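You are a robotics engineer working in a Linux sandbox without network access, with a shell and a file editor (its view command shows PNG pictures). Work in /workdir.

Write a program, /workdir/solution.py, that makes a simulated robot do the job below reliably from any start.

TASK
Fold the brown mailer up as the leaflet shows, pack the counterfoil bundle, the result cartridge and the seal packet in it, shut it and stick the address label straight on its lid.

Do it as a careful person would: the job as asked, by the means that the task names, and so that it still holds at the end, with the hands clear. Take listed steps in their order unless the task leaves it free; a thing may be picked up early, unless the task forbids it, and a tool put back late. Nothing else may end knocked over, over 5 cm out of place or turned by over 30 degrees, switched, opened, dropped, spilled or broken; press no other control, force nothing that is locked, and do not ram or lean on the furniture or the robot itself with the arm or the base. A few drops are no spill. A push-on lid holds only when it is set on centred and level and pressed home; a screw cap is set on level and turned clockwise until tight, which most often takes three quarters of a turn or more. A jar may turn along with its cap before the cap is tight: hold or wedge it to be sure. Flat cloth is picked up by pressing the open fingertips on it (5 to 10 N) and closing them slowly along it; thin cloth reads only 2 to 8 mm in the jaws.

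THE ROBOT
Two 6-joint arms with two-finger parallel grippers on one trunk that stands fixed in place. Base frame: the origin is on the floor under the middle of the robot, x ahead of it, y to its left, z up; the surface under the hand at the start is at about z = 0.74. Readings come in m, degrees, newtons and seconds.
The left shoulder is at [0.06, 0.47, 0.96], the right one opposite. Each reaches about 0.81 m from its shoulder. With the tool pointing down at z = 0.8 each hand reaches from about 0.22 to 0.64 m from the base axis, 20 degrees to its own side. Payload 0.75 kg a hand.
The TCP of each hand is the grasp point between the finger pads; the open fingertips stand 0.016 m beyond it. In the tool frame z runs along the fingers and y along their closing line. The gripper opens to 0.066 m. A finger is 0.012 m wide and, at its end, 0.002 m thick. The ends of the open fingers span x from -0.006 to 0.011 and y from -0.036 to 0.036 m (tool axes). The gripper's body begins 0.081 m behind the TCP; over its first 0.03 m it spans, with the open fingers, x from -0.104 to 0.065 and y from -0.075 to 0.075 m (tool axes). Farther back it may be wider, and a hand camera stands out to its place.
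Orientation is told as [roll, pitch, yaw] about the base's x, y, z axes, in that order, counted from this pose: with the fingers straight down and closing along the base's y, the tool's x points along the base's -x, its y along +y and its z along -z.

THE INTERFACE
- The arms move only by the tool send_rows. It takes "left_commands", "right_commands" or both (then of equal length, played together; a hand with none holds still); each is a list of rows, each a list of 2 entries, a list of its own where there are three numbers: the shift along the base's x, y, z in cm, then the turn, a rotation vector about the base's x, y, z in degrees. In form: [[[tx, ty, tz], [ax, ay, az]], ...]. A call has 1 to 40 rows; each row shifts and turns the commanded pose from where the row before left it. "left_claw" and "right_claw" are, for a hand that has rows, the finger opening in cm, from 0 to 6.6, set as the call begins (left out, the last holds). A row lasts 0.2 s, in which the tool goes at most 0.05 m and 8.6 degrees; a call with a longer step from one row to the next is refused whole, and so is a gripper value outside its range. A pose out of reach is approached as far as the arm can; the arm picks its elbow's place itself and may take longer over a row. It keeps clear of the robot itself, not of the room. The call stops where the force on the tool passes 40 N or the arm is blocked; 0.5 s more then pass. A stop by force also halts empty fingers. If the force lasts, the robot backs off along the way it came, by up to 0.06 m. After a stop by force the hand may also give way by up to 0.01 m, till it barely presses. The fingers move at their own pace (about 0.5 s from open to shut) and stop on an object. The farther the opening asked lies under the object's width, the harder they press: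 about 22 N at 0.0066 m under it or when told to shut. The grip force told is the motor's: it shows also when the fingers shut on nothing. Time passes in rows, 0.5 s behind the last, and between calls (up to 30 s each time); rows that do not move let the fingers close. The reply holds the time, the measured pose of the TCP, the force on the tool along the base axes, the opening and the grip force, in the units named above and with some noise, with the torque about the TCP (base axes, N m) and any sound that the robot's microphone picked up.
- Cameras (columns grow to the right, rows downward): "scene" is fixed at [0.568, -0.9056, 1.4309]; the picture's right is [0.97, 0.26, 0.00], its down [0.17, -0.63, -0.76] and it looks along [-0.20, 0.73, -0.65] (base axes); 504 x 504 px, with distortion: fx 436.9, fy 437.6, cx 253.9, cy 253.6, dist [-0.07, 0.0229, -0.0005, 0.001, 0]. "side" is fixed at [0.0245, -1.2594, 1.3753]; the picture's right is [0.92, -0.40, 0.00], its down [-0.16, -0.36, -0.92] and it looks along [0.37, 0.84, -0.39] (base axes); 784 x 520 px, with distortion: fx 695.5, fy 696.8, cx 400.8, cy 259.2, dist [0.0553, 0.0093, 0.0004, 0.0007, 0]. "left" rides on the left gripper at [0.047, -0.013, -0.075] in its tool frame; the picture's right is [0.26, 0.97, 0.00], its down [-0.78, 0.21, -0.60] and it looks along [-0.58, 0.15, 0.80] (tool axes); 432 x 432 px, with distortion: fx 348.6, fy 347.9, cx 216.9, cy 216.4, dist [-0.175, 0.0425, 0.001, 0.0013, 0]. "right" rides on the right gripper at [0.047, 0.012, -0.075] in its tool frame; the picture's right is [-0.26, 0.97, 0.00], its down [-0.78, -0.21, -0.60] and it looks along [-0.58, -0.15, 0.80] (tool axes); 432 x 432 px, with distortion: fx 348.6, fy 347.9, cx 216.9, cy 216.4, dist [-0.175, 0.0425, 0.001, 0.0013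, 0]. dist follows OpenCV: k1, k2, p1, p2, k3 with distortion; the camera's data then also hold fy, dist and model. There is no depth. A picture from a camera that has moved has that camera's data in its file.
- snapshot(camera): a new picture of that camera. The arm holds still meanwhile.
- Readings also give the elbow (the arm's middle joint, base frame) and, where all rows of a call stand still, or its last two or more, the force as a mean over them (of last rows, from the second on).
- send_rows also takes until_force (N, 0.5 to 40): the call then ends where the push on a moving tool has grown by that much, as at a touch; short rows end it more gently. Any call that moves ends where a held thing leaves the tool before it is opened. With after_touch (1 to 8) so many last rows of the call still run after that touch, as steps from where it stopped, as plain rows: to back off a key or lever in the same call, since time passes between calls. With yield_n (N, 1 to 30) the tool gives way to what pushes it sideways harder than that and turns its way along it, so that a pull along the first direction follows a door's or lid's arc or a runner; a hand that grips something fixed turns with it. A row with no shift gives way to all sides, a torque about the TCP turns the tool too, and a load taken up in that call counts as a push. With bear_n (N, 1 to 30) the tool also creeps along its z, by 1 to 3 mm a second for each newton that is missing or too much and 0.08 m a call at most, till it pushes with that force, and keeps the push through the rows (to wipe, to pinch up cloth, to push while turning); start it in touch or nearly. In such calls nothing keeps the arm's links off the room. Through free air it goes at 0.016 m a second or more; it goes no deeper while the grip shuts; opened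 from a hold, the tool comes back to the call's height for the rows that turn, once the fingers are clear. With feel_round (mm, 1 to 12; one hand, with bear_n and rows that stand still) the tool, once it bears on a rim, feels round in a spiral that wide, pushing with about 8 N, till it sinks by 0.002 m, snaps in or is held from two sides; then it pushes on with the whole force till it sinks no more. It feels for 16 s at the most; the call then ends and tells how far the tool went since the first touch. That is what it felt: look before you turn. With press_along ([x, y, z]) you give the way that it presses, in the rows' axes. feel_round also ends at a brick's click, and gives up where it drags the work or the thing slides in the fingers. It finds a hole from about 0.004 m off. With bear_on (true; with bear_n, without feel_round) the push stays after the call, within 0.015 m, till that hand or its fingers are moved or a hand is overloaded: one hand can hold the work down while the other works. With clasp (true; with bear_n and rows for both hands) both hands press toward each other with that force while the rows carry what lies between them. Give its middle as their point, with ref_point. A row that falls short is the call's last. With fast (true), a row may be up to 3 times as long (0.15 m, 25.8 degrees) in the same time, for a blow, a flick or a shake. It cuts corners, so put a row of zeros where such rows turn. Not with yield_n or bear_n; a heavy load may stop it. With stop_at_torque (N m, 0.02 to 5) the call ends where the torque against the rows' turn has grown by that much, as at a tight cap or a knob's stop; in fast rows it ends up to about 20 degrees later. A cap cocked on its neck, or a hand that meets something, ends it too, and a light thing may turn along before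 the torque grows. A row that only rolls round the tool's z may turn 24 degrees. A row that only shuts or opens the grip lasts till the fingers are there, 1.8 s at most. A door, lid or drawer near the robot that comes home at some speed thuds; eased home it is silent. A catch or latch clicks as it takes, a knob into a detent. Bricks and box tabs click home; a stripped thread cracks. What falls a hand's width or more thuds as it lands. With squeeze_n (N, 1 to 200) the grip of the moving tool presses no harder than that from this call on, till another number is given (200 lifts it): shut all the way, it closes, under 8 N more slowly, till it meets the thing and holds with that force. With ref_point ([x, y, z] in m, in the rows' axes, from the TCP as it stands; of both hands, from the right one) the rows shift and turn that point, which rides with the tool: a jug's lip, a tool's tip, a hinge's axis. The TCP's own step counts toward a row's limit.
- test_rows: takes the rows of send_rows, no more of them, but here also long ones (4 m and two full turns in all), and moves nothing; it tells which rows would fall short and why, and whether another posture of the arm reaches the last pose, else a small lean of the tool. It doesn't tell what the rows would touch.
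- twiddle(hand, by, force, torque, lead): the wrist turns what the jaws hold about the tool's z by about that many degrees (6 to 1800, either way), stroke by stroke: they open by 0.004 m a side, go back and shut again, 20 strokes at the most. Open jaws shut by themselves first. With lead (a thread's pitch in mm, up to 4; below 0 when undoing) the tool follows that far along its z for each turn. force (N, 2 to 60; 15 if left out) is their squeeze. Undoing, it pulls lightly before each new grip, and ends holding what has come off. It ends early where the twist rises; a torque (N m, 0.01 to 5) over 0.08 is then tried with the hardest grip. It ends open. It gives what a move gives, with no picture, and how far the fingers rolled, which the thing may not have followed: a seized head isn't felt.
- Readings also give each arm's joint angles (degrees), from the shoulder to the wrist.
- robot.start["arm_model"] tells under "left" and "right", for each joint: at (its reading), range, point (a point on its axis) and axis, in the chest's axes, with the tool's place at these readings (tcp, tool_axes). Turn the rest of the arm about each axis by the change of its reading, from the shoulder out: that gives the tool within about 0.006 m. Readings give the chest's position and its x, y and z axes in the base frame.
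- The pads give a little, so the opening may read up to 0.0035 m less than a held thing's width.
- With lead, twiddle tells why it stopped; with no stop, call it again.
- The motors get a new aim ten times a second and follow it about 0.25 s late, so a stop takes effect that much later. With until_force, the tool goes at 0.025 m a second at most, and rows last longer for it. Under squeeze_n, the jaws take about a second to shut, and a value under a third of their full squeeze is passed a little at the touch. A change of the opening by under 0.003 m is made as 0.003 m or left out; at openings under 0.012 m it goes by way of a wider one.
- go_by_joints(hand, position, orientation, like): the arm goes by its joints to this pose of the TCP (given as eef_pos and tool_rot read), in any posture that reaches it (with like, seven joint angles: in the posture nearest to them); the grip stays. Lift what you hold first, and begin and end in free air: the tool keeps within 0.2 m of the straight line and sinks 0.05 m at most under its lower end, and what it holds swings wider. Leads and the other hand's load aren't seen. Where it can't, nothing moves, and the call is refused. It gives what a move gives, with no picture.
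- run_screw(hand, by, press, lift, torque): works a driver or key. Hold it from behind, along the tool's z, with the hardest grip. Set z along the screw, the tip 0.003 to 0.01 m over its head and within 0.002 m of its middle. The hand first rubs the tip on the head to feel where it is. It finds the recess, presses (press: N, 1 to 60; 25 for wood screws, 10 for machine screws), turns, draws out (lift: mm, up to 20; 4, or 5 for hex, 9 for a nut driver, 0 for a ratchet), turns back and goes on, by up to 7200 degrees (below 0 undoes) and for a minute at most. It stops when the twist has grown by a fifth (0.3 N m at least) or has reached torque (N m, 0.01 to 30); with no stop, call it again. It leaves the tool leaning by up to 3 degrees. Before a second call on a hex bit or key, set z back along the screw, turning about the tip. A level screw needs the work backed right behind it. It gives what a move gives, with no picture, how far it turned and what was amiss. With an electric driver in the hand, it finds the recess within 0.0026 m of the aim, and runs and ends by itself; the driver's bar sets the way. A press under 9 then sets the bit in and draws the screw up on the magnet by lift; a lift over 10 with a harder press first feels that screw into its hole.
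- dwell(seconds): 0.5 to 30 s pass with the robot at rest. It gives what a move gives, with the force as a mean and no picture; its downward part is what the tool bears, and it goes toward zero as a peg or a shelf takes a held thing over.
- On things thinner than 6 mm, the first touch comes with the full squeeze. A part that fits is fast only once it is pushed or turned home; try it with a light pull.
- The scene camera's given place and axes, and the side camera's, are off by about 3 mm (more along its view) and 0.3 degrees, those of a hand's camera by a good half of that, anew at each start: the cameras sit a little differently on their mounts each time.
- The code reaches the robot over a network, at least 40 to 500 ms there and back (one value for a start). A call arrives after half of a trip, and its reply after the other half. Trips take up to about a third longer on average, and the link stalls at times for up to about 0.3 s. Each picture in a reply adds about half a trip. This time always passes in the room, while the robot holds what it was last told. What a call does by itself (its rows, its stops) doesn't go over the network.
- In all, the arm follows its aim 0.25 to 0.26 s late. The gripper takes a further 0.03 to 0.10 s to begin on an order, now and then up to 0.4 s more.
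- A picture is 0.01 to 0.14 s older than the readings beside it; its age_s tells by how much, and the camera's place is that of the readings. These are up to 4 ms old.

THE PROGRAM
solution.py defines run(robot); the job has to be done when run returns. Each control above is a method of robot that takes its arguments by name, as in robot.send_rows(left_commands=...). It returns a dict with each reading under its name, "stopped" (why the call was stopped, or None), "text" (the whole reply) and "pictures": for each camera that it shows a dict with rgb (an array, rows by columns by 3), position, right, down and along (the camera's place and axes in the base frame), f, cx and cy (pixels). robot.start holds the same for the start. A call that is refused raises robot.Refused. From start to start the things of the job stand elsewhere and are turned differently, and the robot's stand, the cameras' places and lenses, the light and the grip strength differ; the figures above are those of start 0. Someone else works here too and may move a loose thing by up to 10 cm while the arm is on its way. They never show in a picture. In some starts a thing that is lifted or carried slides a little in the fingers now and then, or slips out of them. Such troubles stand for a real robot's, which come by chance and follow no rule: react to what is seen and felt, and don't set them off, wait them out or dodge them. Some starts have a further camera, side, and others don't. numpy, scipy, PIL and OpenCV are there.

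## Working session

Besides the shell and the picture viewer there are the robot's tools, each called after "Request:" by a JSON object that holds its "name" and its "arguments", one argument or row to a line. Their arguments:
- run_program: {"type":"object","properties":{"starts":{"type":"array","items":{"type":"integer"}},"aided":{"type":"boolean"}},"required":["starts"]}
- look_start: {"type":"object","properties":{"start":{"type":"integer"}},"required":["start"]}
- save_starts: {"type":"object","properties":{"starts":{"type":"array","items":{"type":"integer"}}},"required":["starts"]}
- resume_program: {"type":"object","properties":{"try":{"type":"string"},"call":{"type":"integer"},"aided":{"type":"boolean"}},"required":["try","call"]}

Start 0 reads:
time: 0.0
left_eef_pos: [0.3213, 0.1473, 1.0185]
left_tool_rot: [0.7, 0.5, -0.2]
left_contact_force: [0.3, -0.5, 0.3]
left_torque: [0.06, -0.01, -0.02]
left_grip_width: 0.066
left_grasp_force: 0.0
left_joint angles: [51.0, 11.7, 0.0, 82.7, 0.0, 86.4, 50.8]
left_elbow: [0.1351, 0.3769, 1.242]
right_eef_pos: [0.3671, -0.197, 0.9936]
right_tool_rot: [-0.7, 0.7, 0.2]
right_contact_force: [0.1, -0.2, 1.2]
right_torque: [0.0, 0.01, 0.0]
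right_grip_width: 0.066
right_grasp_force: 0.0
right_joint angles: [41.6, 11.6, 0.0, 87.7, 0.0, 81.7, 41.4]
right_elbow: [0.1489, -0.3909, 1.242]
chest position: [-0.0, 0.0, 0.96]
chest axes: [[1.0, 0.0, 0.0], [0.0, 1.0, 0.0], [0.0, 0.0, 1.0]]
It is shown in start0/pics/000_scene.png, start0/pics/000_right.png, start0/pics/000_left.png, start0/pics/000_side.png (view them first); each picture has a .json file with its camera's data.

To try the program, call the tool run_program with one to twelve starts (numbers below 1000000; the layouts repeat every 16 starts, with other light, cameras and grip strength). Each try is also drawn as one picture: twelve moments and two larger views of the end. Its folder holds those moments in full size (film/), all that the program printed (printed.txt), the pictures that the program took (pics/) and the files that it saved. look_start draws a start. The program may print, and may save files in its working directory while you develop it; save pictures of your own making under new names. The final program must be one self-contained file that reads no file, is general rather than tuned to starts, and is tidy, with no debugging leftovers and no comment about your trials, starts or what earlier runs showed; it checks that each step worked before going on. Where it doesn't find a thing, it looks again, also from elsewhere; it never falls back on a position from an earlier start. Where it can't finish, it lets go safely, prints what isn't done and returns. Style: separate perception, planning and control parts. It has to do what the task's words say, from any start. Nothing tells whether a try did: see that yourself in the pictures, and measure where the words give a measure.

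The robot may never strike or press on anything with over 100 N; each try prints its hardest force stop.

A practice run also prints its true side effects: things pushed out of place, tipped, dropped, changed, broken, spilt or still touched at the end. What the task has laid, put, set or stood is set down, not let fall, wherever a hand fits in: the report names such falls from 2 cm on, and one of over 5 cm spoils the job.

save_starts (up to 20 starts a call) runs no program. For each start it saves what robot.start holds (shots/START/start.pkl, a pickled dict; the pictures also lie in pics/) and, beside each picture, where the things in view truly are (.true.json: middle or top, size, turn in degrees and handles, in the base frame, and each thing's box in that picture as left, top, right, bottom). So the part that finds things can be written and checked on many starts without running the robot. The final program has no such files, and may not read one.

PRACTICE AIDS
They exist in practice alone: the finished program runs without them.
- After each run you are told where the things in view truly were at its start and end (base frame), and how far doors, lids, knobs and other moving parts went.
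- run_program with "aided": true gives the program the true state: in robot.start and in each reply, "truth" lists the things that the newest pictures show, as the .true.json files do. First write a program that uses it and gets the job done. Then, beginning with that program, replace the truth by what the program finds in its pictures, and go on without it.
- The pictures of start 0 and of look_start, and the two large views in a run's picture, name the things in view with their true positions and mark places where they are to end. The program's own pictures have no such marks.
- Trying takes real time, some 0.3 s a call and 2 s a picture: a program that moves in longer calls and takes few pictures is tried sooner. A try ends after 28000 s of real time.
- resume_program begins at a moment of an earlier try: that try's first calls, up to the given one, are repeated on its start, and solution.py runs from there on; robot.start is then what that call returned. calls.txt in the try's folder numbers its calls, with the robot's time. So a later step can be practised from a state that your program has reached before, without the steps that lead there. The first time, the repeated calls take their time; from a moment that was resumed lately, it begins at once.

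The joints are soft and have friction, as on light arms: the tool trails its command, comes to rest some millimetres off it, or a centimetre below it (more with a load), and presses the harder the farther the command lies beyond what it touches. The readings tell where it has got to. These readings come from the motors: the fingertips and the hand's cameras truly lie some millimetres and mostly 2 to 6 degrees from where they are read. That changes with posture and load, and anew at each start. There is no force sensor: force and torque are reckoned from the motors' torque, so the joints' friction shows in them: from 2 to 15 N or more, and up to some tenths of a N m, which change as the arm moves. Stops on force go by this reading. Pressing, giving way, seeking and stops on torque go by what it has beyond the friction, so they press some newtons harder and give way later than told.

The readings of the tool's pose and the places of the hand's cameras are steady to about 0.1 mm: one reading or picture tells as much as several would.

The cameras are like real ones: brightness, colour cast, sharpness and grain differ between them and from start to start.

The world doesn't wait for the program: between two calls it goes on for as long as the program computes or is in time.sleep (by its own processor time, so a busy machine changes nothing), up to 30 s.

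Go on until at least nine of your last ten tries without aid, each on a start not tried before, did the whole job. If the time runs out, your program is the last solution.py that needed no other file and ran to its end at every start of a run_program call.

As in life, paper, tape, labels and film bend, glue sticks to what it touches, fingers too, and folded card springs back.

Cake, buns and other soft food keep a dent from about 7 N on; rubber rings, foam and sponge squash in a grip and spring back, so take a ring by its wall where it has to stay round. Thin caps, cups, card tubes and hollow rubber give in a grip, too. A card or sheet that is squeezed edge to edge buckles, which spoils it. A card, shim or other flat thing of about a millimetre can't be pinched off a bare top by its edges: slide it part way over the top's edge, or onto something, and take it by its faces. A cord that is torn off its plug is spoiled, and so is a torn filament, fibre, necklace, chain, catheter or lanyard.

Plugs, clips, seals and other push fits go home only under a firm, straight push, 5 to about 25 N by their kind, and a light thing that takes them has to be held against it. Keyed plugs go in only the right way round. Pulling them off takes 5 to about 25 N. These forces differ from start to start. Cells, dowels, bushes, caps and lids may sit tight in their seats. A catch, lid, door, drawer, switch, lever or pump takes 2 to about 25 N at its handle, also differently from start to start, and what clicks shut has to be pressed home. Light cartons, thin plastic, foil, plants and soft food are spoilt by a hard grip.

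```bash
cd /workdir; ls -laR . | head -50; nproc; free -g; python3 -c "import cv2, scipy, numpy; print(cv2.__version__, scipy.__version__, numpy.__version__)"; for f in start0/pics/*.json; do echo $f; cat $f; echo; done
```

```text
.:
total 16
drwxr-xr-x  4 agent agent 4096 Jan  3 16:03 .
drwxr-xr-x 22 root  root  4096 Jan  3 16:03 ..
drwxr-xr-x  2 agent agent 4096 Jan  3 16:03 pics
drwxr-xr-x  3 agent agent 4096 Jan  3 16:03 start0

./pics:
total 8
drwxr-xr-x 2 agent agent 4096 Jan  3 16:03 .
drwxr-xr-x 4 agent agent 4096 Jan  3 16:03 ..

./start0:
total 12
drwxr-xr-x 3 agent agent 4096 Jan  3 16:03 .
drwxr-xr-x 4 agent agent 4096 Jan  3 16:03 ..
drwxr-xr-x 2 agent agent 4096 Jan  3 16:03 pics

./start0/pics:
total 1520
drwxr-xr-x 2 agent agent   4096 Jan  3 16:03 .
drwxr-xr-x 3 agent agent   4096 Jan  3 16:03 ..
-rw-r--r-- 1 agent agent    274 Jan  1  1970 000_left.json
-rw-r--r-- 1 agent agent 253726 Jan  1  1970 000_left.png
-rw-r--r-- 1 agent agent    277 Jan  1  1970 000_right.json
-rw-r--r-- 1 agent agent 272842 Jan  1  1970 000_right.png
-rw-r--r-- 1 agent agent    272 Jan  1  1970 000_scene.json
-rw-r--r-- 1 agent agent 401112 Jan  1  1970 000_scene.png
-rw-r--r-- 1 agent agent    275 Jan  1  1970 000_side.json
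-rw-r--r-- 1 agent agent 598246 Jan  1  1970 000_side.png
2
               total        used        free      shared  buff/cache   available
Mem:               3           0           3           0           0           3
Swap:              0           0           0
4.12.0 1.16.1 2.3.5
start0/pics/000_left.json
{"position": [0.2753, 0.1338, 1.0944], "right": [-0.2526, 0.9674, 0.0141], "down": [0.7826, 0.1957, 0.5909], "along": [0.5689, 0.1603, -0.8066], "f": 348.6, "cx": 216.9, "cy": 216.4, "fy": 347.9, "dist": [-0.175, 0.0425, 0.001, 0.0013, 0], "model": "radial", "age_s": 0.027}
start0/pics/000_right.json
{"position": [0.3211, -0.1845, 1.0699], "right": [0.2529, 0.9674, -0.0145], "down": [0.7844, -0.1963, 0.5885], "along": [0.5664, -0.1602, -0.8084], "f": 348.6, "cx": 216.9, "cy": 216.4, "fy": 347.9, "dist": [-0.175, 0.0425, 0.001, 0.0013, 0], "model": "radial", "age_s": 0.054}
start0/pics/000_scene.json
{"position": [0.568, -0.9056, 1.4309], "right": [0.9652, 0.2617, 0.0], "down": [0.1711, -0.6312, -0.7566], "along": [-0.198, 0.7302, -0.6539], "f": 436.9, "cx": 253.9, "cy": 253.6, "fy": 437.6, "dist": [-0.07, 0.0229, -0.0005, 0.001, 0], "model": "radial", "age_s": 0.036}
start0/pics/000_side.json
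{"position": [0.0245, -1.2594, 1.3753], "right": [0.9155, -0.4024, 0.0], "down": [-0.1578, -0.359, -0.9199], "along": [0.3702, 0.8421, -0.3922], "f": 695.5, "cx": 400.8, "cy": 259.2, "fy": 696.8, "dist": [0.0553, 0.0093, 0.0004, 0.0007, 0], "model": "radial", "age_s": 0.024}
```

View /workdir/start0/pics/000_scene.png

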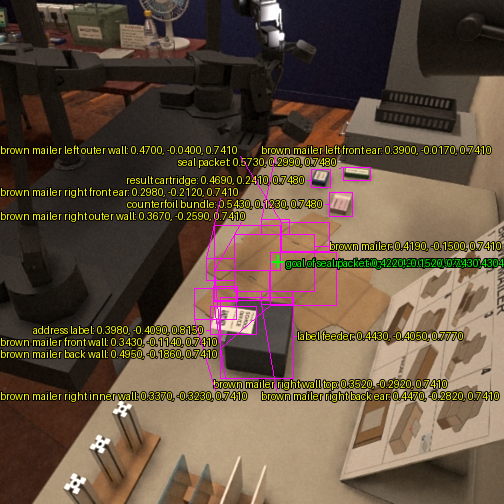

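View /workdir/start0/pics/000_side.png

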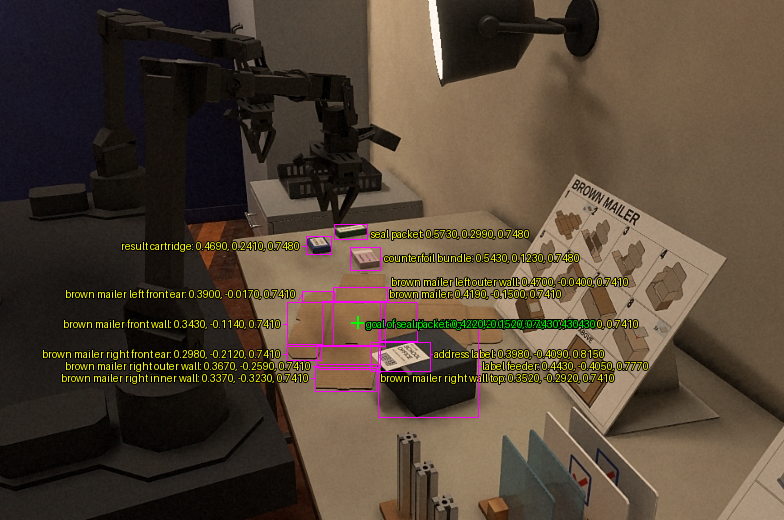

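View /workdir/start0/pics/000_left.png

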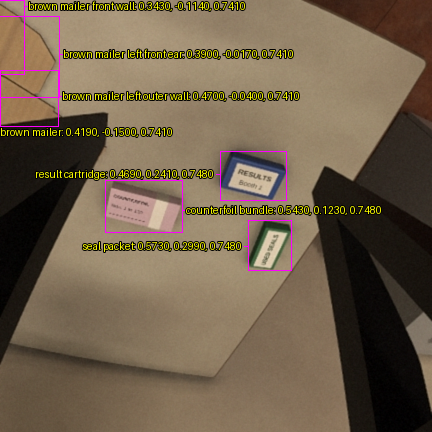

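View /workdir/start0/pics/000_right.png

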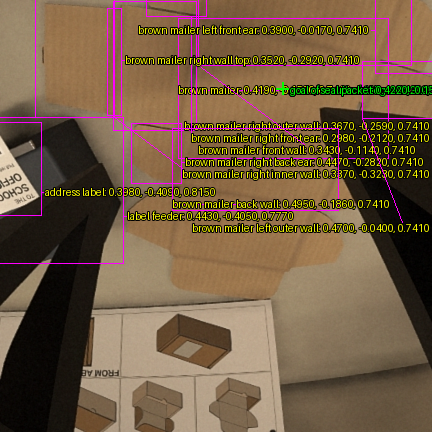

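Request:
{"name": "save_starts", "arguments": {
  "starts": [0,1,2,3,4,5,6,7,8,9,10,11,12,13,14,15]
}}

```text
shots/0: start.pkl, pics/000_scene.true.json, pics/000_right.true.json, pics/000_left.true.json, pics/000_side.true.json
shots/1: start.pkl, pics/000_scene.true.json, pics/000_right.true.json, pics/000_left.true.json, pics/000_side.true.json
shots/2: start.pkl, pics/000_scene.true.json, pics/000_right.true.json, pics/000_left.true.json, pics/000_side.true.json
shots/3: start.pkl, pics/000_scene.true.json, pics/000_right.true.json, pics/000_left.true.json, pics/000_side.true.json
shots/4: start.pkl, pics/000_scene.true.json, pics/000_right.true.json, pics/000_left.true.json, pics/000_side.true.json
shots/5: start.pkl, pics/000_scene.true.json, pics/000_right.true.json, pics/000_left.true.json, pics/000_side.true.json
shots/6: start.pkl, pics/000_scene.true.json, pics/000_right.true.json, pics/000_left.true.json, pics/000_side.true.json
shots/7: start.pkl, pics/000_scene.true.json, pics/000_right.true.json, pics/000_left.true.json, pics/000_side.true.json
shots/8: start.pkl, pics/000_scene.true.json, pics/000_right.true.json, pics/000_left.true.json, pics/000_side.true.json
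shots/9: start.pkl, pics/000_scene.true.json, pics/000_right.true.json, pics/000_left.true.json, pics/000_side.true.json
shots/10: start.pkl, pics/000_scene.true.json, pics/000_right.true.json, pics/000_left.true.json, pics/000_side.true.json
shots/11: start.pkl, pics/000_scene.true.json, pics/000_right.true.json, pics/000_left.true.json, pics/000_side.true.json
shots/12: start.pkl, pics/000_scene.true.json, pics/000_right.true.json, pics/000_left.true.json, pics/000_side.true.json
shots/13: start.pkl, pics/000_scene.true.json, pics/000_right.true.json, pics/000_left.true.json, pics/000_side.true.json
shots/14: start.pkl, pics/000_scene.true.json, pics/000_right.true.json, pics/000_left.true.json, pics/000_side.true.json
shots/15: start.pkl, pics/000_scene.true.json, pics/000_right.true.json, pics/000_left.true.json, pics/000_side.true.json
```

```bash
cd /workdir; ls shots/0 shots/0/pics; cat shots/0/pics/000_scene.true.json; echo; python3 -c "
import pickle
d=pickle.load(open('shots/0/start.pkl','rb'))
for k,v in d.items():
    if k=='pictures':
        for c,p in v.items(): print(c,{a:(b.shape if hasattr(b,'shape') else b) for a,b in p.items()})
    else: print(k,repr(v))
"
```

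```text
shots/0:
pics
start.pkl

shots/0/pics:
000_left.json
000_left.png
000_left.true.json
000_right.json
000_right.png
000_right.true.json
000_scene.json
000_scene.png
000_scene.true.json
000_side.json
000_side.png
000_side.true.json
{"time_s": 0.0, "things": [{"name": "brown mailer", "centre": [0.419, -0.15, 0.741], "size": [0.176, 0.103, 0.003], "yaw": -115.0, "tilt": 0, "foot_top_z": [0.74, 0.743], "box": [234, 234, 314, 291]}, {"name": "counterfoil bundle", "centre": [0.543, 0.123, 0.748], "size": [0.085, 0.045, 0.016], "yaw": 85.0, "tilt": 0, "foot_top_z": [0.74, 0.756], "box": [329, 192, 352, 216]}, {"name": "brown mailer inside", "top": [0.422, -0.152, 0.743], "size": [0.132, 0.076], "yaw": -115.0}, {"name": "result cartridge", "centre": [0.469, 0.241, 0.748], "size": [0.068, 0.044, 0.017], "yaw": 87.0, "tilt": 0, "foot_top_z": [0.74, 0.757], "box": [311, 169, 330, 187]}, {"name": "seal packet", "centre": [0.573, 0.299, 0.748], "size": [0.075, 0.036, 0.016], "yaw": -179.0, "tilt": 0, "foot_top_z": [0.74, 0.756], "box": [343, 167, 370, 180]}, {"name": "address label", "centre": [0.398, -0.409, 0.815], "size": [0.055, 0.075, 0.0], "yaw": -85.0, "tilt": 0, "foot_top_z": [0.815, 0.816], "box": [210, 306, 256, 334]}, {"name": "brown mailer right outer wall", "centre": [0.367, -0.259, 0.741], "moves": "turns", "axis": [-0.9, 0.43, 0.0], "pivot": [0.381, -0.23, 0.741], "now": -0.0, "shut_open": [90.0, 0.0], "box": [214, 270, 269, 300]}, {"name": "brown mailer right front ear", "centre": [0.298, -0.212, 0.741], "handles": [[0.294, -0.229, 0.741]], "moves": "turns", "axis": [-0.9, 0.43, 0.0], "pivot": [0.306, -0.19, 0.741], "now": -0.0, "shut_open": [90.0, 0.0], "box": [206, 258, 234, 280]}, {"name": "brown mailer front wall", "centre": [0.343, -0.114, 0.741], "moves":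 "turns", "axis": [0.43, 0.9, 0.0], "pivot": [0.372, -0.128, 0.741], "now": 0.0, "shut_open": [90.0, 0.0], "box": [214, 225, 280, 270]}, {"name": "brown mailer right wall top", "centre": [0.352, -0.292, 0.741], "moves": "turns", "axis": [-0.9, 0.43, 0.0], "pivot": [0.353, -0.288, 0.741], "now": -0.0, "shut_open": [90.0, 0.0], "box": [213, 286, 237, 301]}, {"name": "brown mailer right back ear", "centre": [0.447, -0.282, 0.741], "handles": [[0.437, -0.296, 0.741]], "moves": "turns", "axis": [-0.9, 0.43, 0.0], "pivot": [0.459, -0.263, 0.741], "now": 0.0, "shut_open": [90.0, 0.0], "box": [261, 291, 292, 304]}, {"name": "brown mailer right inner wall", "centre": [0.337, -0.323, 0.741], "handles": [[0.326, -0.345, 0.741]], "moves": "turns", "axis": [-0.9, 0.43, 0.0], "pivot": [0.35, -0.295, 0.741], "now": -0.0, "shut_open": [90.0, 0.0], "box": [194, 288, 236, 319]}, {"name": "brown mailer back wall", "centre": [0.495, -0.186, 0.741], "moves": "turns", "axis": [-0.43, -0.9, 0.0], "pivot": [0.465, -0.172, 0.741], "now": -0.0, "shut_open": [90.0, 0.0], "box": [270, 252, 336, 305]}, {"name": "label feeder", "centre": [0.443, -0.405, 0.777], "size": [0.12, 0.118, 0.075], "yaw": -85.0, "tilt": 0, "foot_top_z": [0.74, 0.815], "box": [220, 297, 293, 378]}, {"name": "brown mailer left front ear", "centre": [0.39, -0.017, 0.741], "handles": [[0.401, -0.004, 0.741]], "moves": "turns", "axis": [0.9, -0.43, 0.0], "pivot": [0.378, -0.037, 0.741], "now": -0.0, "shut_open": [90.0, 0.0], "box": [261, 219, 289, 234]}, {"name": "brown mailer left outer wall", "centre": [0.47, -0.04, 0.741], "moves": "turns", "axis": [0.9, -0.43, 0.0], "pivot": [0.456, -0.07, 0.741], "now": -0.0, "shut_open": [90.0, 0.0], "box": [281, 222, 329, 251]}]}
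stopped None
text 'time: 0.0\nleft_eef_pos: [0.3213, 0.1473, 1.0185]\nleft_tool_rot: [0.7, 0.5, -0.2]\nleft_contact_force: [0.3, -0.5, 0.3]\nleft_torque: [0.06, -0.01, -0.02]\nleft_grip_width: 0.066\nleft_grasp_force: 0.0\nleft_joint angles: [51.0, 11.7, 0.0, 82.7, 0.0, 86.4, 50.8]\nleft_elbow: [0.1351, 0.3769, 1.242]\nright_eef_pos: [0.3671, -0.197, 0.9936]\nright_tool_rot: [-0.7, 0.7, 0.2]\nright_contact_force: [0.1, -0.2, 1.2]\nright_torque: [0.0, 0.01, 0.0]\nright_grip_width: 0.066\nright_grasp_force: 0.0\nright_joint angles: [41.6, 11.6, 0.0, 87.7, 0.0, 81.7, 41.4]\nright_elbow: [0.1489, -0.3909, 1.242]\nchest position: [-0.0, 0.0, 0.96]\nchest axes: [[1.0, 0.0, 0.0], [0.0, 1.0, 0.0], [0.0, 0.0, 1.0]]'
time 0.0
left_eef_pos [0.3213, 0.1473, 1.0185]
left_tool_rot [0.7, 0.5, -0.2]
left_contact_force [0.3, -0.5, 0.3]
left_torque [0.06, -0.01, -0.02]
left_grip_width 0.066
left_grasp_force 0.0
left_joint angles [51.0, 11.7, 0.0, 82.7, 0.0, 86.4, 50.8]
left_elbow [0.1351, 0.3769, 1.242]
right_eef_pos [0.3671, -0.197, 0.9936]
right_tool_rot [-0.7, 0.7, 0.2]
right_contact_force [0.1, -0.2, 1.2]
right_torque [0.0, 0.01, 0.0]
right_grip_width 0.066
right_grasp_force 0.0
right_joint angles [41.6, 11.6, 0.0, 87.7, 0.0, 81.7, 41.4]
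right_elbow [0.1489, -0.3909, 1.242]
chest position [-0.0, 0.0, 0.96]
chest axes [[1.0, 0.0, 0.0], [0.0, 1.0, 0.0], [0.0, 0.0, 1.0]]
scene {'position': (3,), 'right': (3,), 'down': (3,), 'along': (3,), 'f': 436.9, 'cx': 253.9, 'cy': 253.6, 'fy': 437.6, 'dist': (5,), 'model': 'radial', 'age_s': 0.036, 'rgb': (504, 504, 3)}
right {'position': (3,), 'right': (3,), 'down': (3,), 'along': (3,), 'f': 348.6, 'cx': 216.9, 'cy': 216.4, 'fy': 347.9, 'dist': (5,), 'model': 'radial', 'age_s': 0.054, 'rgb': (432, 432, 3)}
left {'position': (3,), 'right': (3,), 'down': (3,), 'along': (3,), 'f': 348.6, 'cx': 216.9, 'cy': 216.4, 'fy': 347.9, 'dist': (5,), 'model': 'radial', 'age_s': 0.027, 'rgb': (432, 432, 3)}
side {'position': (3,), 'right': (3,), 'down': (3,), 'along': (3,), 'f': 695.5, 'cx': 400.8, 'cy': 259.2, 'fy': 696.8, 'dist': (5,), 'model': 'radial', 'age_s': 0.024, 'rgb': (520, 784, 3)}
arm_model {'left': {'at': [51.01, 11.73, 0.0, 82.75, 0.03, 86.42, 50.77], 'range': [[-175.0, 175.0], [-104.0, 70.0], [0.0, 0.0], [2.0, 178.0], [-175.0, 175.0], [-105.0, 126.0], [-175.0, 175.0]], 'point': [[0.06, 0.47, -0.0481], [0.06, 0.47, 0.0], [0.06, 0.47, 0.0], [0.1351, 0.3773, 0.2816], [0.2605, 0.2223, 0.266], [0.3232, 0.1448, 0.2582], [0.3221, 0.146, 0.1535]], 'axis': [[0.0, 0.0, -1.0], [0.7773, 0.6291, 0.0], [0.0, 0.0, 0.0], [0.7773, 0.6291, 0.0], [-0.6272, 0.7749, 0.0781], [0.7773, 0.6292, -0.0006], [0.0104, -0.0118, 0.9999]], 'slides': [False, False, False, False, False, False, False], 'tcp': [0.3212, 0.1472, 0.0585], 'tool_axes': [[-0.9999, 0.0033, 0.0096], [0.0034, 0.9999, 0.0118], [-0.0096, 0.0118, -0.9999]]}, 'right': {'at': [41.63, 11.56, 0.0, 87.74, 0.0, 81.72, 41.41], 'range': [[-175.0, 175.0], [-104.0, 70.0], [0.0, 0.0], [2.0, 178.0], [-175.0, 175.0], [-105.0, 126.0], [-175.0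, 175.0]], 'point': [[0.06, -0.47, -0.048], [0.06, -0.47, 0.0], [0.06, -0.47, 0.0], [0.1485, -0.3913, 0.282], [0.2961, -0.2602, 0.2497], [0.3698, -0.1946, 0.2335], [0.3684, -0.1958, 0.1288]], 'axis': [[0.0, 0.0, 1.0], [-0.6644, 0.7474, 0.0], [0.0, 0.0, 0.0], [-0.6644, 0.7474, 0.0], [0.7376, 0.6556, -0.1616], [-0.6644, 0.7474, 0.0001], [-0.0133, -0.0117, -0.9998]], 'slides': [False, False, False, False, False, False, False], 'tcp': [0.3672, -0.1969, 0.0338], 'tool_axes': [[-0.9999, -0.003, 0.0126], [-0.0032, 0.9999, -0.0117], [-0.0125, -0.0117, -0.9999]]}}
```

```bash
cd /workdir; mkdir -p tmp; cat > tmp/mont.py <<'E'
import pickle,cv2,numpy as np,json,glob
def L(s): return pickle.load(open(f'shots/{s}/start.pkl','rb'))
for k in range(4):
    ims=[]
    for s in range(4*k,4*k+4):
        d=L(s); im=d['scene']['rgb'][:,:,::-1].copy(); cv2.putText(im,str(s),(5,25),0,1,(0,255,255),2); ims.append(im)
    cv2.imwrite(f'tmp/scene{k}.png',np.vstack([np.hstack(ims[:2]),np.hstack(ims[2:])]))
for s in range(16):
    T={}
    for f in glob.glob(f'shots/{s}/pics/*.true.json'):
        for t in json.load(open(f))['things']: T[t['name']]=t
    print('---',s, L(s)['scene']['position'], L(s)['side']['position'], L(s)['left_eef_pos'],L(s)['right_eef_pos'])
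    for n,t in T.items():
        if 'size' in t: print('  ',n,t.get('centre',t.get('top')),t['size'],t['yaw'])
E
python3 tmp/mont.py
```

```text
Traceback (most recent call last):
  File "/workdir/tmp/mont.py", line 6, in <module>
    d=L(s); im=d['scene']['rgb'][:,:,::-1].copy(); cv2.putText(im,str(s),(5,25),0,1,(0,255,255),2); ims.append(im)
               ~^^^^^^^^^
KeyError: 'scene'
```

View /workdir/tmp/scene0.png

```text
The path /workdir/tmp/scene0.png does not exist. Please provide a valid path.
```

```bash
cd /workdir; sed -i "s/d\['scene'\]/d['pictures']['scene']/; s/L(s)\['scene'\]/L(s)['pictures']['scene']/; s/L(s)\['side'\]/L(s)['pictures']['side']/" tmp/mont.py; python3 tmp/mont.py
```

```text
--- 0 [ 0.568  -0.9056  1.4309] [ 0.0245 -1.2594  1.3753] [0.3213, 0.1473, 1.0185] [0.3671, -0.197, 0.9936]
   brown mailer [0.419, -0.15, 0.741] [0.176, 0.103, 0.003] -115.0
   counterfoil bundle [0.543, 0.123, 0.748] [0.085, 0.045, 0.016] 85.0
   brown mailer inside [0.422, -0.152, 0.743] [0.132, 0.076] -115.0
   result cartridge [0.469, 0.241, 0.748] [0.068, 0.044, 0.017] 87.0
   seal packet [0.573, 0.299, 0.748] [0.075, 0.036, 0.016] -179.0
   address label [0.398, -0.409, 0.815] [0.055, 0.075, 0.0] -85.0
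   label feeder [0.443, -0.405, 0.777] [0.12, 0.118, 0.075] -85.0
--- 1 [0.2168 0.6759 1.387 ] [-0.0811  1.4669  1.275 ] [0.3378, 0.0995, 1.0197] [0.3479, -0.2305, 0.9813]
   brown mailer [0.339, -0.114, 0.741] [0.176, 0.103, 0.003] -98.0
   counterfoil bundle [0.519, 0.205, 0.748] [0.085, 0.045, 0.016] 155.0
   brown mailer inside [0.343, -0.115, 0.743] [0.132, 0.076] -98.0
   result cartridge [0.379, 0.19, 0.748] [0.068, 0.044, 0.017] -8.0
   seal packet [0.498, 0.073, 0.748] [0.075, 0.036, 0.016] 111.0
   address label [0.29, -0.432, 0.815] [0.055, 0.075, 0.0] -108.0
--- 2 [ 0.126  -0.8047  1.5453] [0.501  1.1226 1.3005] [0.3363, 0.1061, 0.9725] [0.3558, -0.2169, 1.063]
   brown mailer [0.293, -0.131, 0.741] [0.176, 0.103, 0.003] -93.0
   counterfoil bundle [0.423, 0.084, 0.748] [0.085, 0.045, 0.016] -125.0
   brown mailer inside [0.297, -0.132, 0.743] [0.132, 0.076] -93.0
   result cartridge [0.385, 0.256, 0.748] [0.068, 0.044, 0.017] -17.0
   seal packet [0.53, 0.144, 0.748] [0.075, 0.036, 0.016] -9.0
   address label [0.42, -0.406, 0.815] [0.055, 0.075, 0.0] -76.0
--- 3 [ 0.1622 -0.8126  1.4838] [0.0961 0.8446 1.2935] [0.3946, 0.3052, 1.0431] [0.2797, -0.0685, 1.0728]
   brown mailer [0.337, -0.001, 0.741] [0.176, 0.103, 0.003] -89.0
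   counterfoil bundle [0.413, 0.277, 0.748] [0.085, 0.045, 0.016] 15.0
   brown mailer inside [0.341, -0.001, 0.743] [0.132, 0.076] -89.0
   result cartridge [0.472, 0.382, 0.748] [0.068, 0.044, 0.017] -10.0
   seal packet [0.528, 0.241, 0.748] [0.075, 0.036, 0.016] 38.0
   address label [0.43, -0.353, 0.815] [0.055, 0.075, 0.0] -99.0
--- 4 [-0.4686  1.1727  1.9587] [ 0.17   -0.8106  1.2866] [0.3588, 0.4759, 1.0078] [0.2863, 0.0201, 0.9471]
   brown mailer [0.381, 0.169, 0.741] [0.176, 0.103, 0.003] -94.0
   counterfoil bundle [0.297, 0.482, 0.748] [0.085, 0.045, 0.016] -121.0
   brown mailer inside [0.385, 0.169, 0.743] [0.132, 0.076] -94.0
   result cartridge [0.515, 0.362, 0.748] [0.068, 0.044, 0.017] -143.0
   seal packet [0.553, 0.476, 0.748] [0.075, 0.036, 0.016] -101.0
   address label [0.508, -0.284, 0.815] [0.055, 0.075, 0.0] -94.0
--- 5 [ 0.2621 -1.197   1.6202] [0.2782 0.9011 1.2941] [0.4094, 0.336, 1.0181] [0.3481, -0.0519, 0.984]
   brown mailer [0.343, 0.082, 0.741] [0.176, 0.103, 0.003] -57.0
   counterfoil bundle [0.525, 0.414, 0.748] [0.085, 0.045, 0.016] 104.0
   brown mailer inside [0.346, 0.084, 0.743] [0.132, 0.076] -57.0
   result cartridge [0.375, 0.373, 0.748] [0.068, 0.044, 0.017] -33.0
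   seal packet [0.64, 0.316, 0.748] [0.075, 0.036, 0.016] 129.0
   address label [0.471, -0.371, 0.815] [0.055, 0.075, 0.0] -60.0
--- 6 [-0.1922  0.433   1.4918] [-0.0707 -1.143   1.2309] [0.2845, 0.0439, 1.0648] [0.4061, -0.3284, 1.0329]
   brown mailer [0.324, -0.209, 0.741] [0.176, 0.103, 0.003] -112.0
   counterfoil bundle [0.336, 0.127, 0.748] [0.085, 0.045, 0.016] 67.0
   brown mailer inside [0.328, -0.21, 0.743] [0.132, 0.076] -112.0
   result cartridge [0.465, 0.159, 0.748] [0.068, 0.044, 0.017] -58.0
   seal packet [0.5, -0.058, 0.748] [0.075, 0.036, 0.016] 157.0
   address label [0.385, -0.461, 0.815] [0.055, 0.075, 0.0] -103.0
   label feeder [0.429, -0.471, 0.777] [0.12, 0.118, 0.075] -103.0
--- 7 [-0.2287 -0.5801  1.5545] [ 0.1119 -0.9986  1.1308] [0.4078, 0.203, 0.9909] [0.4996, -0.4703, 0.9836]
   brown mailer [0.285, -0.081, 0.741] [0.176, 0.103, 0.003] -120.0
   counterfoil bundle [0.581, 0.312, 0.748] [0.085, 0.045, 0.016] -168.0
   brown mailer inside [0.289, -0.083, 0.743] [0.132, 0.076] -120.0
   result cartridge [0.469, 0.177, 0.748] [0.068, 0.044, 0.017] -51.0
   seal packet [0.589, 0.18, 0.748] [0.075, 0.036, 0.016] 136.0
   address label [0.233, -0.364, 0.815] [0.055, 0.075, 0.0] -125.0
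   mailer leaflet [0.649, -0.404, 0.873] [0.42, 0.193, 0.265] -101.0
   printed panel [0.363, -0.695, 0.803] [0.166, 0.003, 0.109] -98.0
   label feeder [0.271, -0.39, 0.777] [0.12, 0.118, 0.075] -125.0
   window panel [0.328, -0.69, 0.803] [0.116, 0.003, 0.109] -98.0
--- 8 [-0.1932 -0.4542  1.6821] [0.2345 0.7272 1.0898] [0.2763, 0.0817, 1.0722] [0.3765, -0.1785, 0.9738]
   brown mailer [0.336, -0.104, 0.741] [0.176, 0.103, 0.003] -92.0
   counterfoil bundle [0.583, 0.135, 0.748] [0.085, 0.045, 0.016] 47.0
   brown mailer inside [0.34, -0.104, 0.743] [0.132, 0.076] -92.0
   result cartridge [0.342, 0.187, 0.748] [0.068, 0.044, 0.017] -136.0
   seal packet [0.476, 0.134, 0.748] [0.075, 0.036, 0.016] 42.0
   address label [0.341, -0.48, 0.815] [0.055, 0.075, 0.0] -67.0
--- 9 [-0.0444  0.284   1.6762] [ 0.2876 -1.0838  1.172 ] [0.3357, 0.1091, 1.0443] [0.3622, -0.2057, 0.9985]
   brown mailer [0.349, -0.103, 0.741] [0.176, 0.103, 0.003] -60.0
   counterfoil bundle [0.337, 0.168, 0.748] [0.085, 0.045, 0.016] 15.0
   brown mailer inside [0.353, -0.101, 0.743] [0.132, 0.076] -60.0
   result cartridge [0.635, 0.259, 0.748] [0.068, 0.044, 0.017] 70.0
   seal packet [0.549, 0.151, 0.748] [0.075, 0.036, 0.016] -122.0
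   address label [0.555, -0.419, 0.815] [0.055, 0.075, 0.0] -100.0
--- 10 [ 0.075  -0.8753  1.4038] [0.4555 0.8359 1.2802] [0.3621, 0.2549, 1.0203] [0.3463, -0.0574, 0.9802]
   brown mailer [0.316, -0.02, 0.741] [0.176, 0.103, 0.003] -115.0
   counterfoil bundle [0.254, 0.283, 0.748] [0.085, 0.045, 0.016] 102.0
   brown mailer inside [0.32, -0.022, 0.743] [0.132, 0.076] -115.0
   result cartridge [0.361, 0.35, 0.748] [0.068, 0.044, 0.017] 107.0
   seal packet [0.476, 0.249, 0.748] [0.075, 0.036, 0.016] 10.0
   address label [0.409, -0.392, 0.815] [0.055, 0.075, 0.0] -93.0
--- 11 [ 0.3961 -0.7513  1.5638] [ 0.2491 -1.3083  1.1891] [0.3523, 0.2249, 1.0634] [0.3396, -0.0896, 0.9875]
   brown mailer [0.376, -0.014, 0.741] [0.176, 0.103, 0.003] -52.0
   counterfoil bundle [0.432, 0.277, 0.748] [0.085, 0.045, 0.016] -93.0
   brown mailer inside [0.379, -0.011, 0.743] [0.132, 0.076] -52.0
   result cartridge [0.317, 0.323, 0.748] [0.068, 0.044, 0.017] -52.0
   seal packet [0.53, 0.314, 0.748] [0.075, 0.036, 0.016] 5.0
   address label [0.593, -0.252, 0.815] [0.055, 0.075, 0.0] -62.0
--- 12 [ 0.2932 -0.7873  1.5825] [ 0.4481 -1.3257  1.3416] [0.4414, 0.287, 0.975] [0.3426, -0.0803, 1.0102]
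   brown mailer [0.345, -0.046, 0.741] [0.176, 0.103, 0.003] -53.0
   counterfoil bundle [0.44, 0.389, 0.748] [0.085, 0.045, 0.016] -6.0
   brown mailer inside [0.349, -0.043, 0.743] [0.132, 0.076] -53.0
   result cartridge [0.27, 0.313, 0.748] [0.068, 0.044, 0.017] 54.0
   seal packet [0.56, 0.235, 0.748] [0.075, 0.036, 0.016] 133.0
   address label [0.505, -0.373, 0.815] [0.055, 0.075, 0.0] -70.0
--- 13 [ 0.1469 -0.7333  1.5456] [ 0.1803 -1.3093  1.2059] [0.4109, 0.3116, 1.0448] [0.2767, -0.0801, 1.0755]
   brown mailer [0.42, -0.024, 0.741] [0.176, 0.103, 0.003] 43.0
   counterfoil bundle [0.442, 0.366, 0.748] [0.085, 0.045, 0.016] -74.0
   brown mailer inside [0.418, -0.021, 0.743] [0.132, 0.076] 43.0
   result cartridge [0.28, 0.377, 0.748] [0.068, 0.044, 0.017] 41.0
   seal packet [0.563, 0.278, 0.748] [0.075, 0.036, 0.016] -127.0
   address label [0.52, -0.289, 0.815] [0.055, 0.075, 0.0] -53.0
--- 14 [ 0.3504 -0.7514  1.4533] [0.4511 1.3264 1.1659] [0.3103, 0.4033, 1.05] [0.2868, 0.0184, 0.9472]
   brown mailer [0.337, 0.061, 0.741] [0.176, 0.103, 0.003] -39.0
   counterfoil bundle [0.278, 0.395, 0.748] [0.085, 0.045, 0.016] -95.0
   brown mailer inside [0.34, 0.064, 0.743] [0.132, 0.076] -39.0
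   result cartridge [0.574, 0.463, 0.748] [0.068, 0.044, 0.017] -122.0
   seal packet [0.475, 0.476, 0.748] [0.075, 0.036, 0.016] -88.0
   address label [0.422, -0.224, 0.815] [0.055, 0.075, 0.0] -111.0
--- 15 [ 0.2418 -0.8037  1.5529] [0.0214 0.7993 1.2485] [0.3741, 0.3018, 1.0443] [0.3463, -0.0629, 1.012]
   brown mailer [0.332, 0.036, 0.741] [0.176, 0.103, 0.003] -87.0
   counterfoil bundle [0.602, 0.215, 0.748] [0.085, 0.045, 0.016] 37.0
   brown mailer inside [0.336, 0.036, 0.743] [0.132, 0.076] -87.0
   result cartridge [0.462, 0.295, 0.748] [0.068, 0.044, 0.017] 29.0
   seal packet [0.322, 0.326, 0.748] [0.075, 0.036, 0.016] -110.0
   address label [0.487, -0.379, 0.815] [0.055, 0.075, 0.0] -92.0
```

View /workdir/tmp/scene0.png

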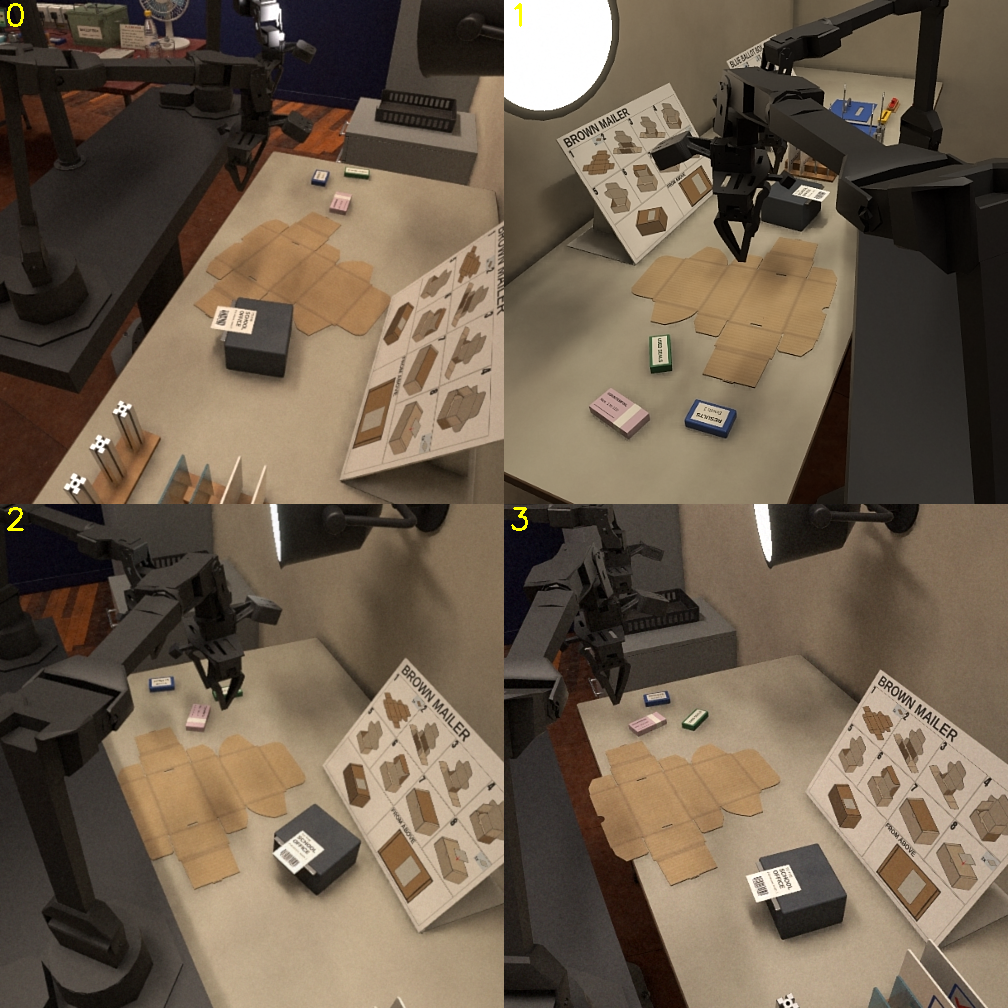

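View /workdir/tmp/scene1.png

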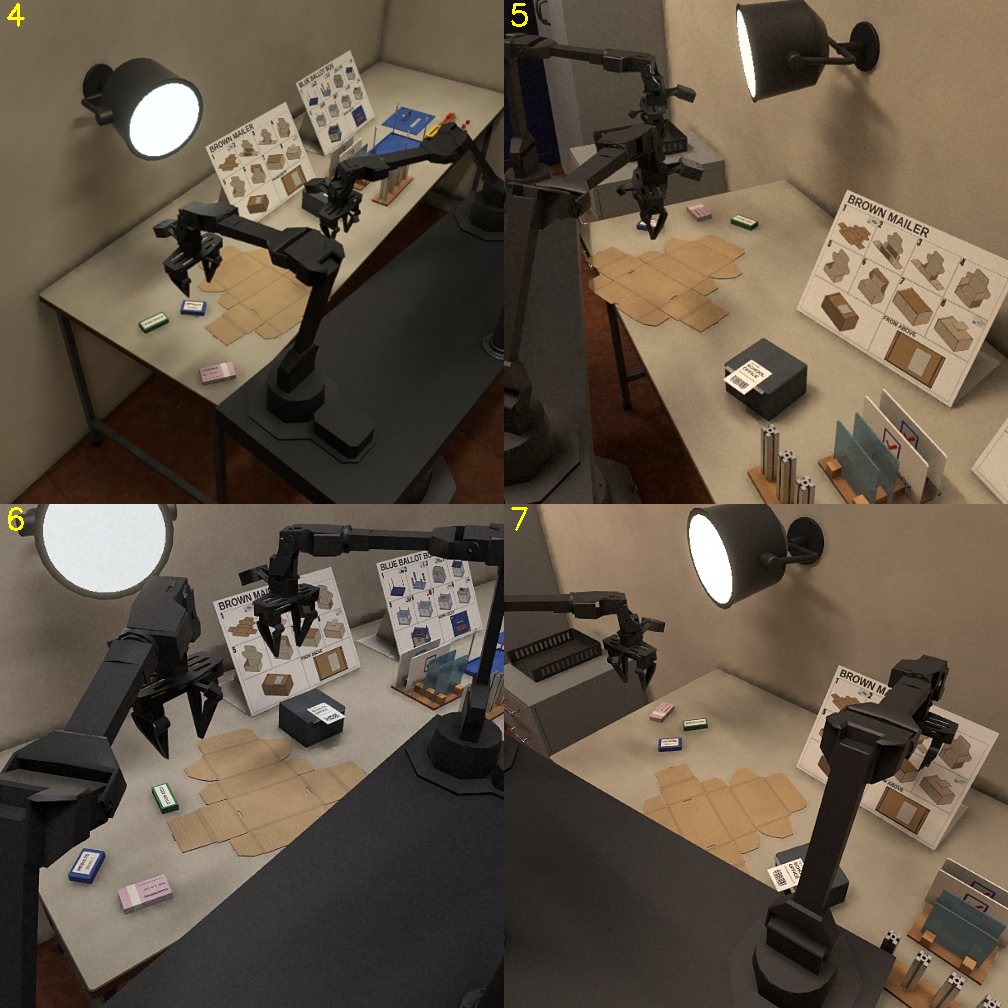

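View /workdir/tmp/scene2.png

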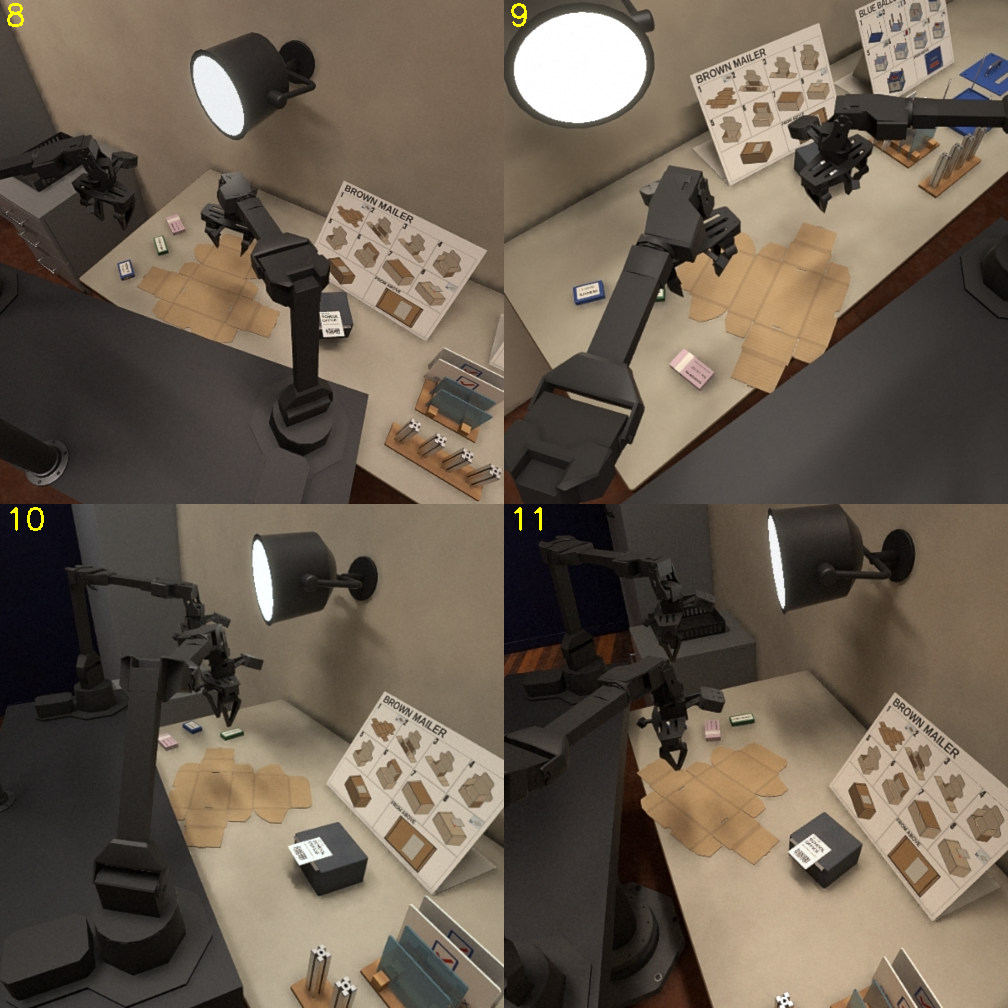

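View /workdir/tmp/scene3.png

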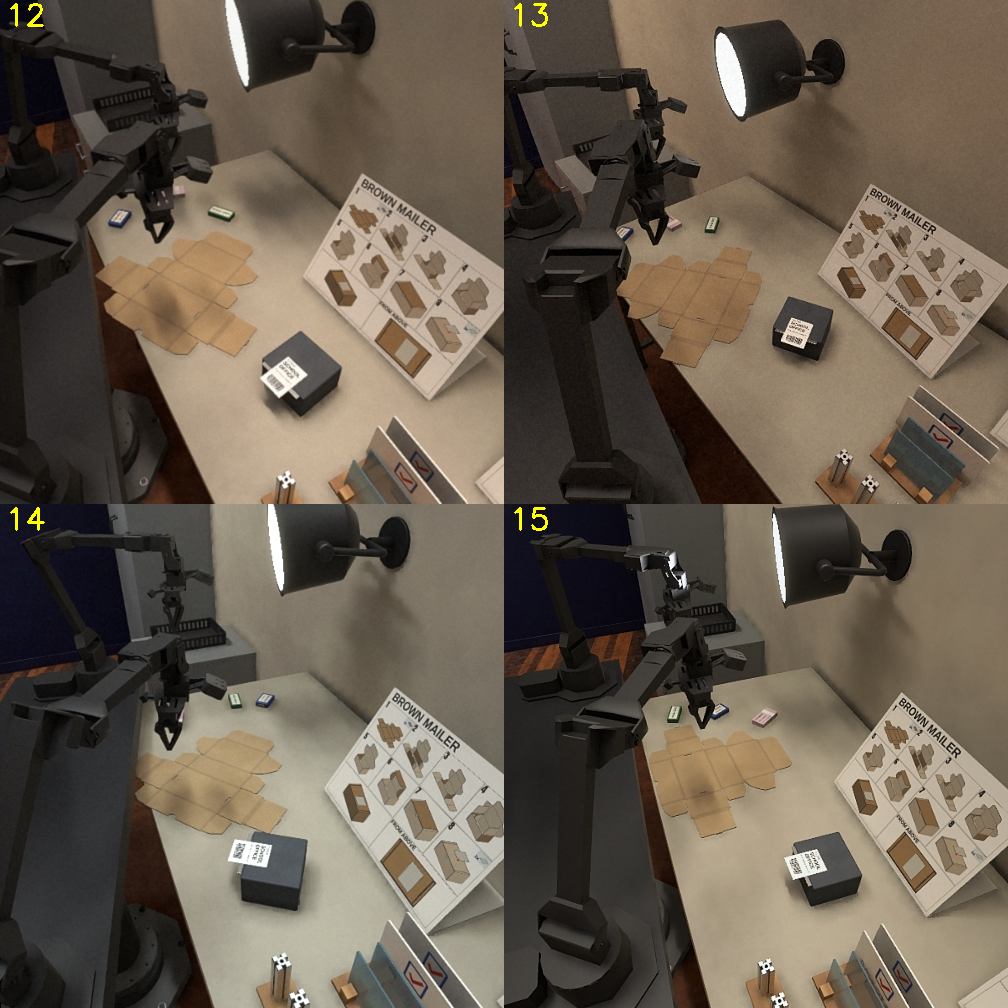

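```bash
cd /workdir; cat > tmp/geo.py <<'E'
import pickle,cv2,numpy as np,json,glob,collections
acc=collections.defaultdict(list)
names=collections.Counter()
for s in range(16):
    T={}
    for f in glob.glob(f'shots/{s}/pics/*.true.json'):
        for t in json.load(open(f))['things']: T[t['name']]=t
    m=T['brown mailer']; c=np.array(m['centre'][:2]); a=np.radians(m['yaw'])
    R=np.array([[np.cos(a),np.sin(a)],[-np.sin(a),np.cos(a)]])
    for n,t in T.items():
        names[n]+=1
        if 'pivot' in t and 'mailer' in n:
            h=t.get('handles',[[np.nan]*3])[0]
            acc[n].append(np.r_[R@(np.array(t['centre'][:2])-c),R@(np.array(t['pivot'][:2])-c),R@np.array(t['axis'][:2]),R@(np.array(h[:2])-c),t['shut_open'],t['now']])
np.set_printoptions(precision=4,suppress=True,linewidth=200)
for n,v in acc.items(): print(n,len(v),np.mean(v,0))
print(names)
E
python3 tmp/geo.py
cat > solution.py <<'E'
import numpy as np
from scipy.spatial.transform import Rotation as Rot
def mv(robot,h,dp,rv=(0,0,0),**k):
    dp=np.array(dp,float)*100; rv=np.array(rv,float)
    n=int(max(1,np.ceil(np.linalg.norm(dp)/3),np.ceil(np.linalg.norm(rv)/6)))
    r=robot.send_rows(**{h+'_commands':[[list(dp/n),list(rv/n)]]*n},**k)
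    print(r['text']); print(r.keys(), r['pictures'].keys())
    return r
def run(robot):
    print(dir(robot))
    r=mv(robot,'left',[0,0.25,0])
    r=mv(robot,'right',[0.05,0.0,0.0],[0,-25,0])
    r=robot.snapshot(camera='right'); print(r['text'])
    r=mv(robot,'right',[0.08,0.0,-0.03],[0,0,0])
    r=robot.snapshot(camera='right')
    r=mv(robot,'right',[0.06,0.0,-0.03],[0,0,0])
    r=robot.snapshot(camera='right')
    r=mv(robot,'right',[0.0,-0.12,0],[0,0,0])
    r=robot.snapshot(camera='right')
    r=mv(robot,'right',[0.0,0,0.08],[0,0,0])
    r=robot.snapshot(camera='right')
    r=mv(robot,'right',[0.0,0.12,0],[0,0,0])
    r=robot.snapshot(camera='right')
E
```

```text
brown mailer right outer wall 14 [ 0.121  -0.0002  0.0882 -0.0001 -0.0013 -1.0004     nan     nan 90.      0.      0.    ]
brown mailer right front ear 12 [ 0.1074 -0.0827  0.0847 -0.0847 -0.0021 -1.0003  0.1244 -0.079  90.      0.      0.    ]
brown mailer front wall 12 [-0.0003 -0.0836 -0.     -0.0516 -1.0003  0.0021     nan     nan 90.      0.      0.    ]
brown mailer right wall top 13 [ 0.1569 -0.0002  0.1531 -0.0001 -0.0016 -1.0003     nan     nan 90.      0.      0.    ]
brown mailer right back ear 15 [ 0.1077  0.0823  0.085   0.0847 -0.0012 -1.0002  0.1246  0.0786 90.      0.      0.    ]
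brown mailer right inner wall 10 [ 0.1918 -0.0003  0.1602 -0.0003 -0.0009 -1.0001  0.2162 -0.0003 90.      0.      0.    ]
brown mailer back wall 14 [ 0.0001  0.0842  0.0002  0.0515  1.0002 -0.0008     nan     nan 90.      0.      0.    ]
brown mailer left front ear 8 [-0.1077 -0.0823 -0.0851 -0.0846  0.0023  0.9997 -0.1245 -0.0784 90.      0.      0.    ]
brown mailer left outer wall 10 [-0.1209  0.0003 -0.0882  0.0002  0.0027  1.0001     nan     nan 90.      0.      0.    ]
brown mailer left inner wall 8 [-0.1918  0.0001 -0.16    0.0004 -0.0001  0.9991 -0.2161  0.0002 90.      0.      0.    ]
brown mailer right lid wing 7 [ 0.1011  0.166   0.077   0.1646  0.0018 -1.0006  0.1252  0.1757 90.      0.      0.    ]
brown mailer left wall top 10 [-0.1568  0.0004 -0.1532  0.0003  0.001   0.9998     nan     nan 90.      0.      0.    ]
brown mailer left back ear 9 [-0.1072  0.0829 -0.0845  0.0849  0.0027  0.999  -0.124   0.0791 90.      0.      0.    ]
brown mailer left lid wing 4 [-0.1002  0.1662 -0.0764  0.165   0.0013  0.9994 -0.1245  0.1757 90.      0.      0.    ]
brown mailer lid 4 [ 0.      0.1664 -0.0002  0.1165  1.0006 -0.0001     nan     nan 90.      0.      0.    ]
brown mailer tuck flap 3 [-0.0003  0.2452 -0.0003  0.2163  0.9995  0.0008 -0.0001  0.2666 90.      0.      0.    ]
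Counter({'brown mailer': 16, 'counterfoil bundle': 16, 'brown mailer inside': 16, 'result cartridge': 16, 'seal packet': 16, 'address label': 16, 'brown mailer right back ear': 15, 'brown mailer right outer wall': 14, 'brown mailer back wall': 14, 'brown mailer right wall top': 13, 'brown mailer right front ear': 12, 'brown mailer front wall': 12, 'brown mailer right inner wall': 10, 'brown mailer left outer wall': 10, 'brown mailer left wall top': 10, 'brown mailer left back ear': 9, 'brown mailer left front ear': 8, 'brown mailer left inner wall': 8, 'brown mailer right lid wing': 7, 'brown mailer left lid wing': 4, 'brown mailer lid': 4, 'label feeder': 3, 'brown mailer tuck flap': 3, 'mailer leaflet': 1, 'printed panel': 1, 'window panel': 1})
```

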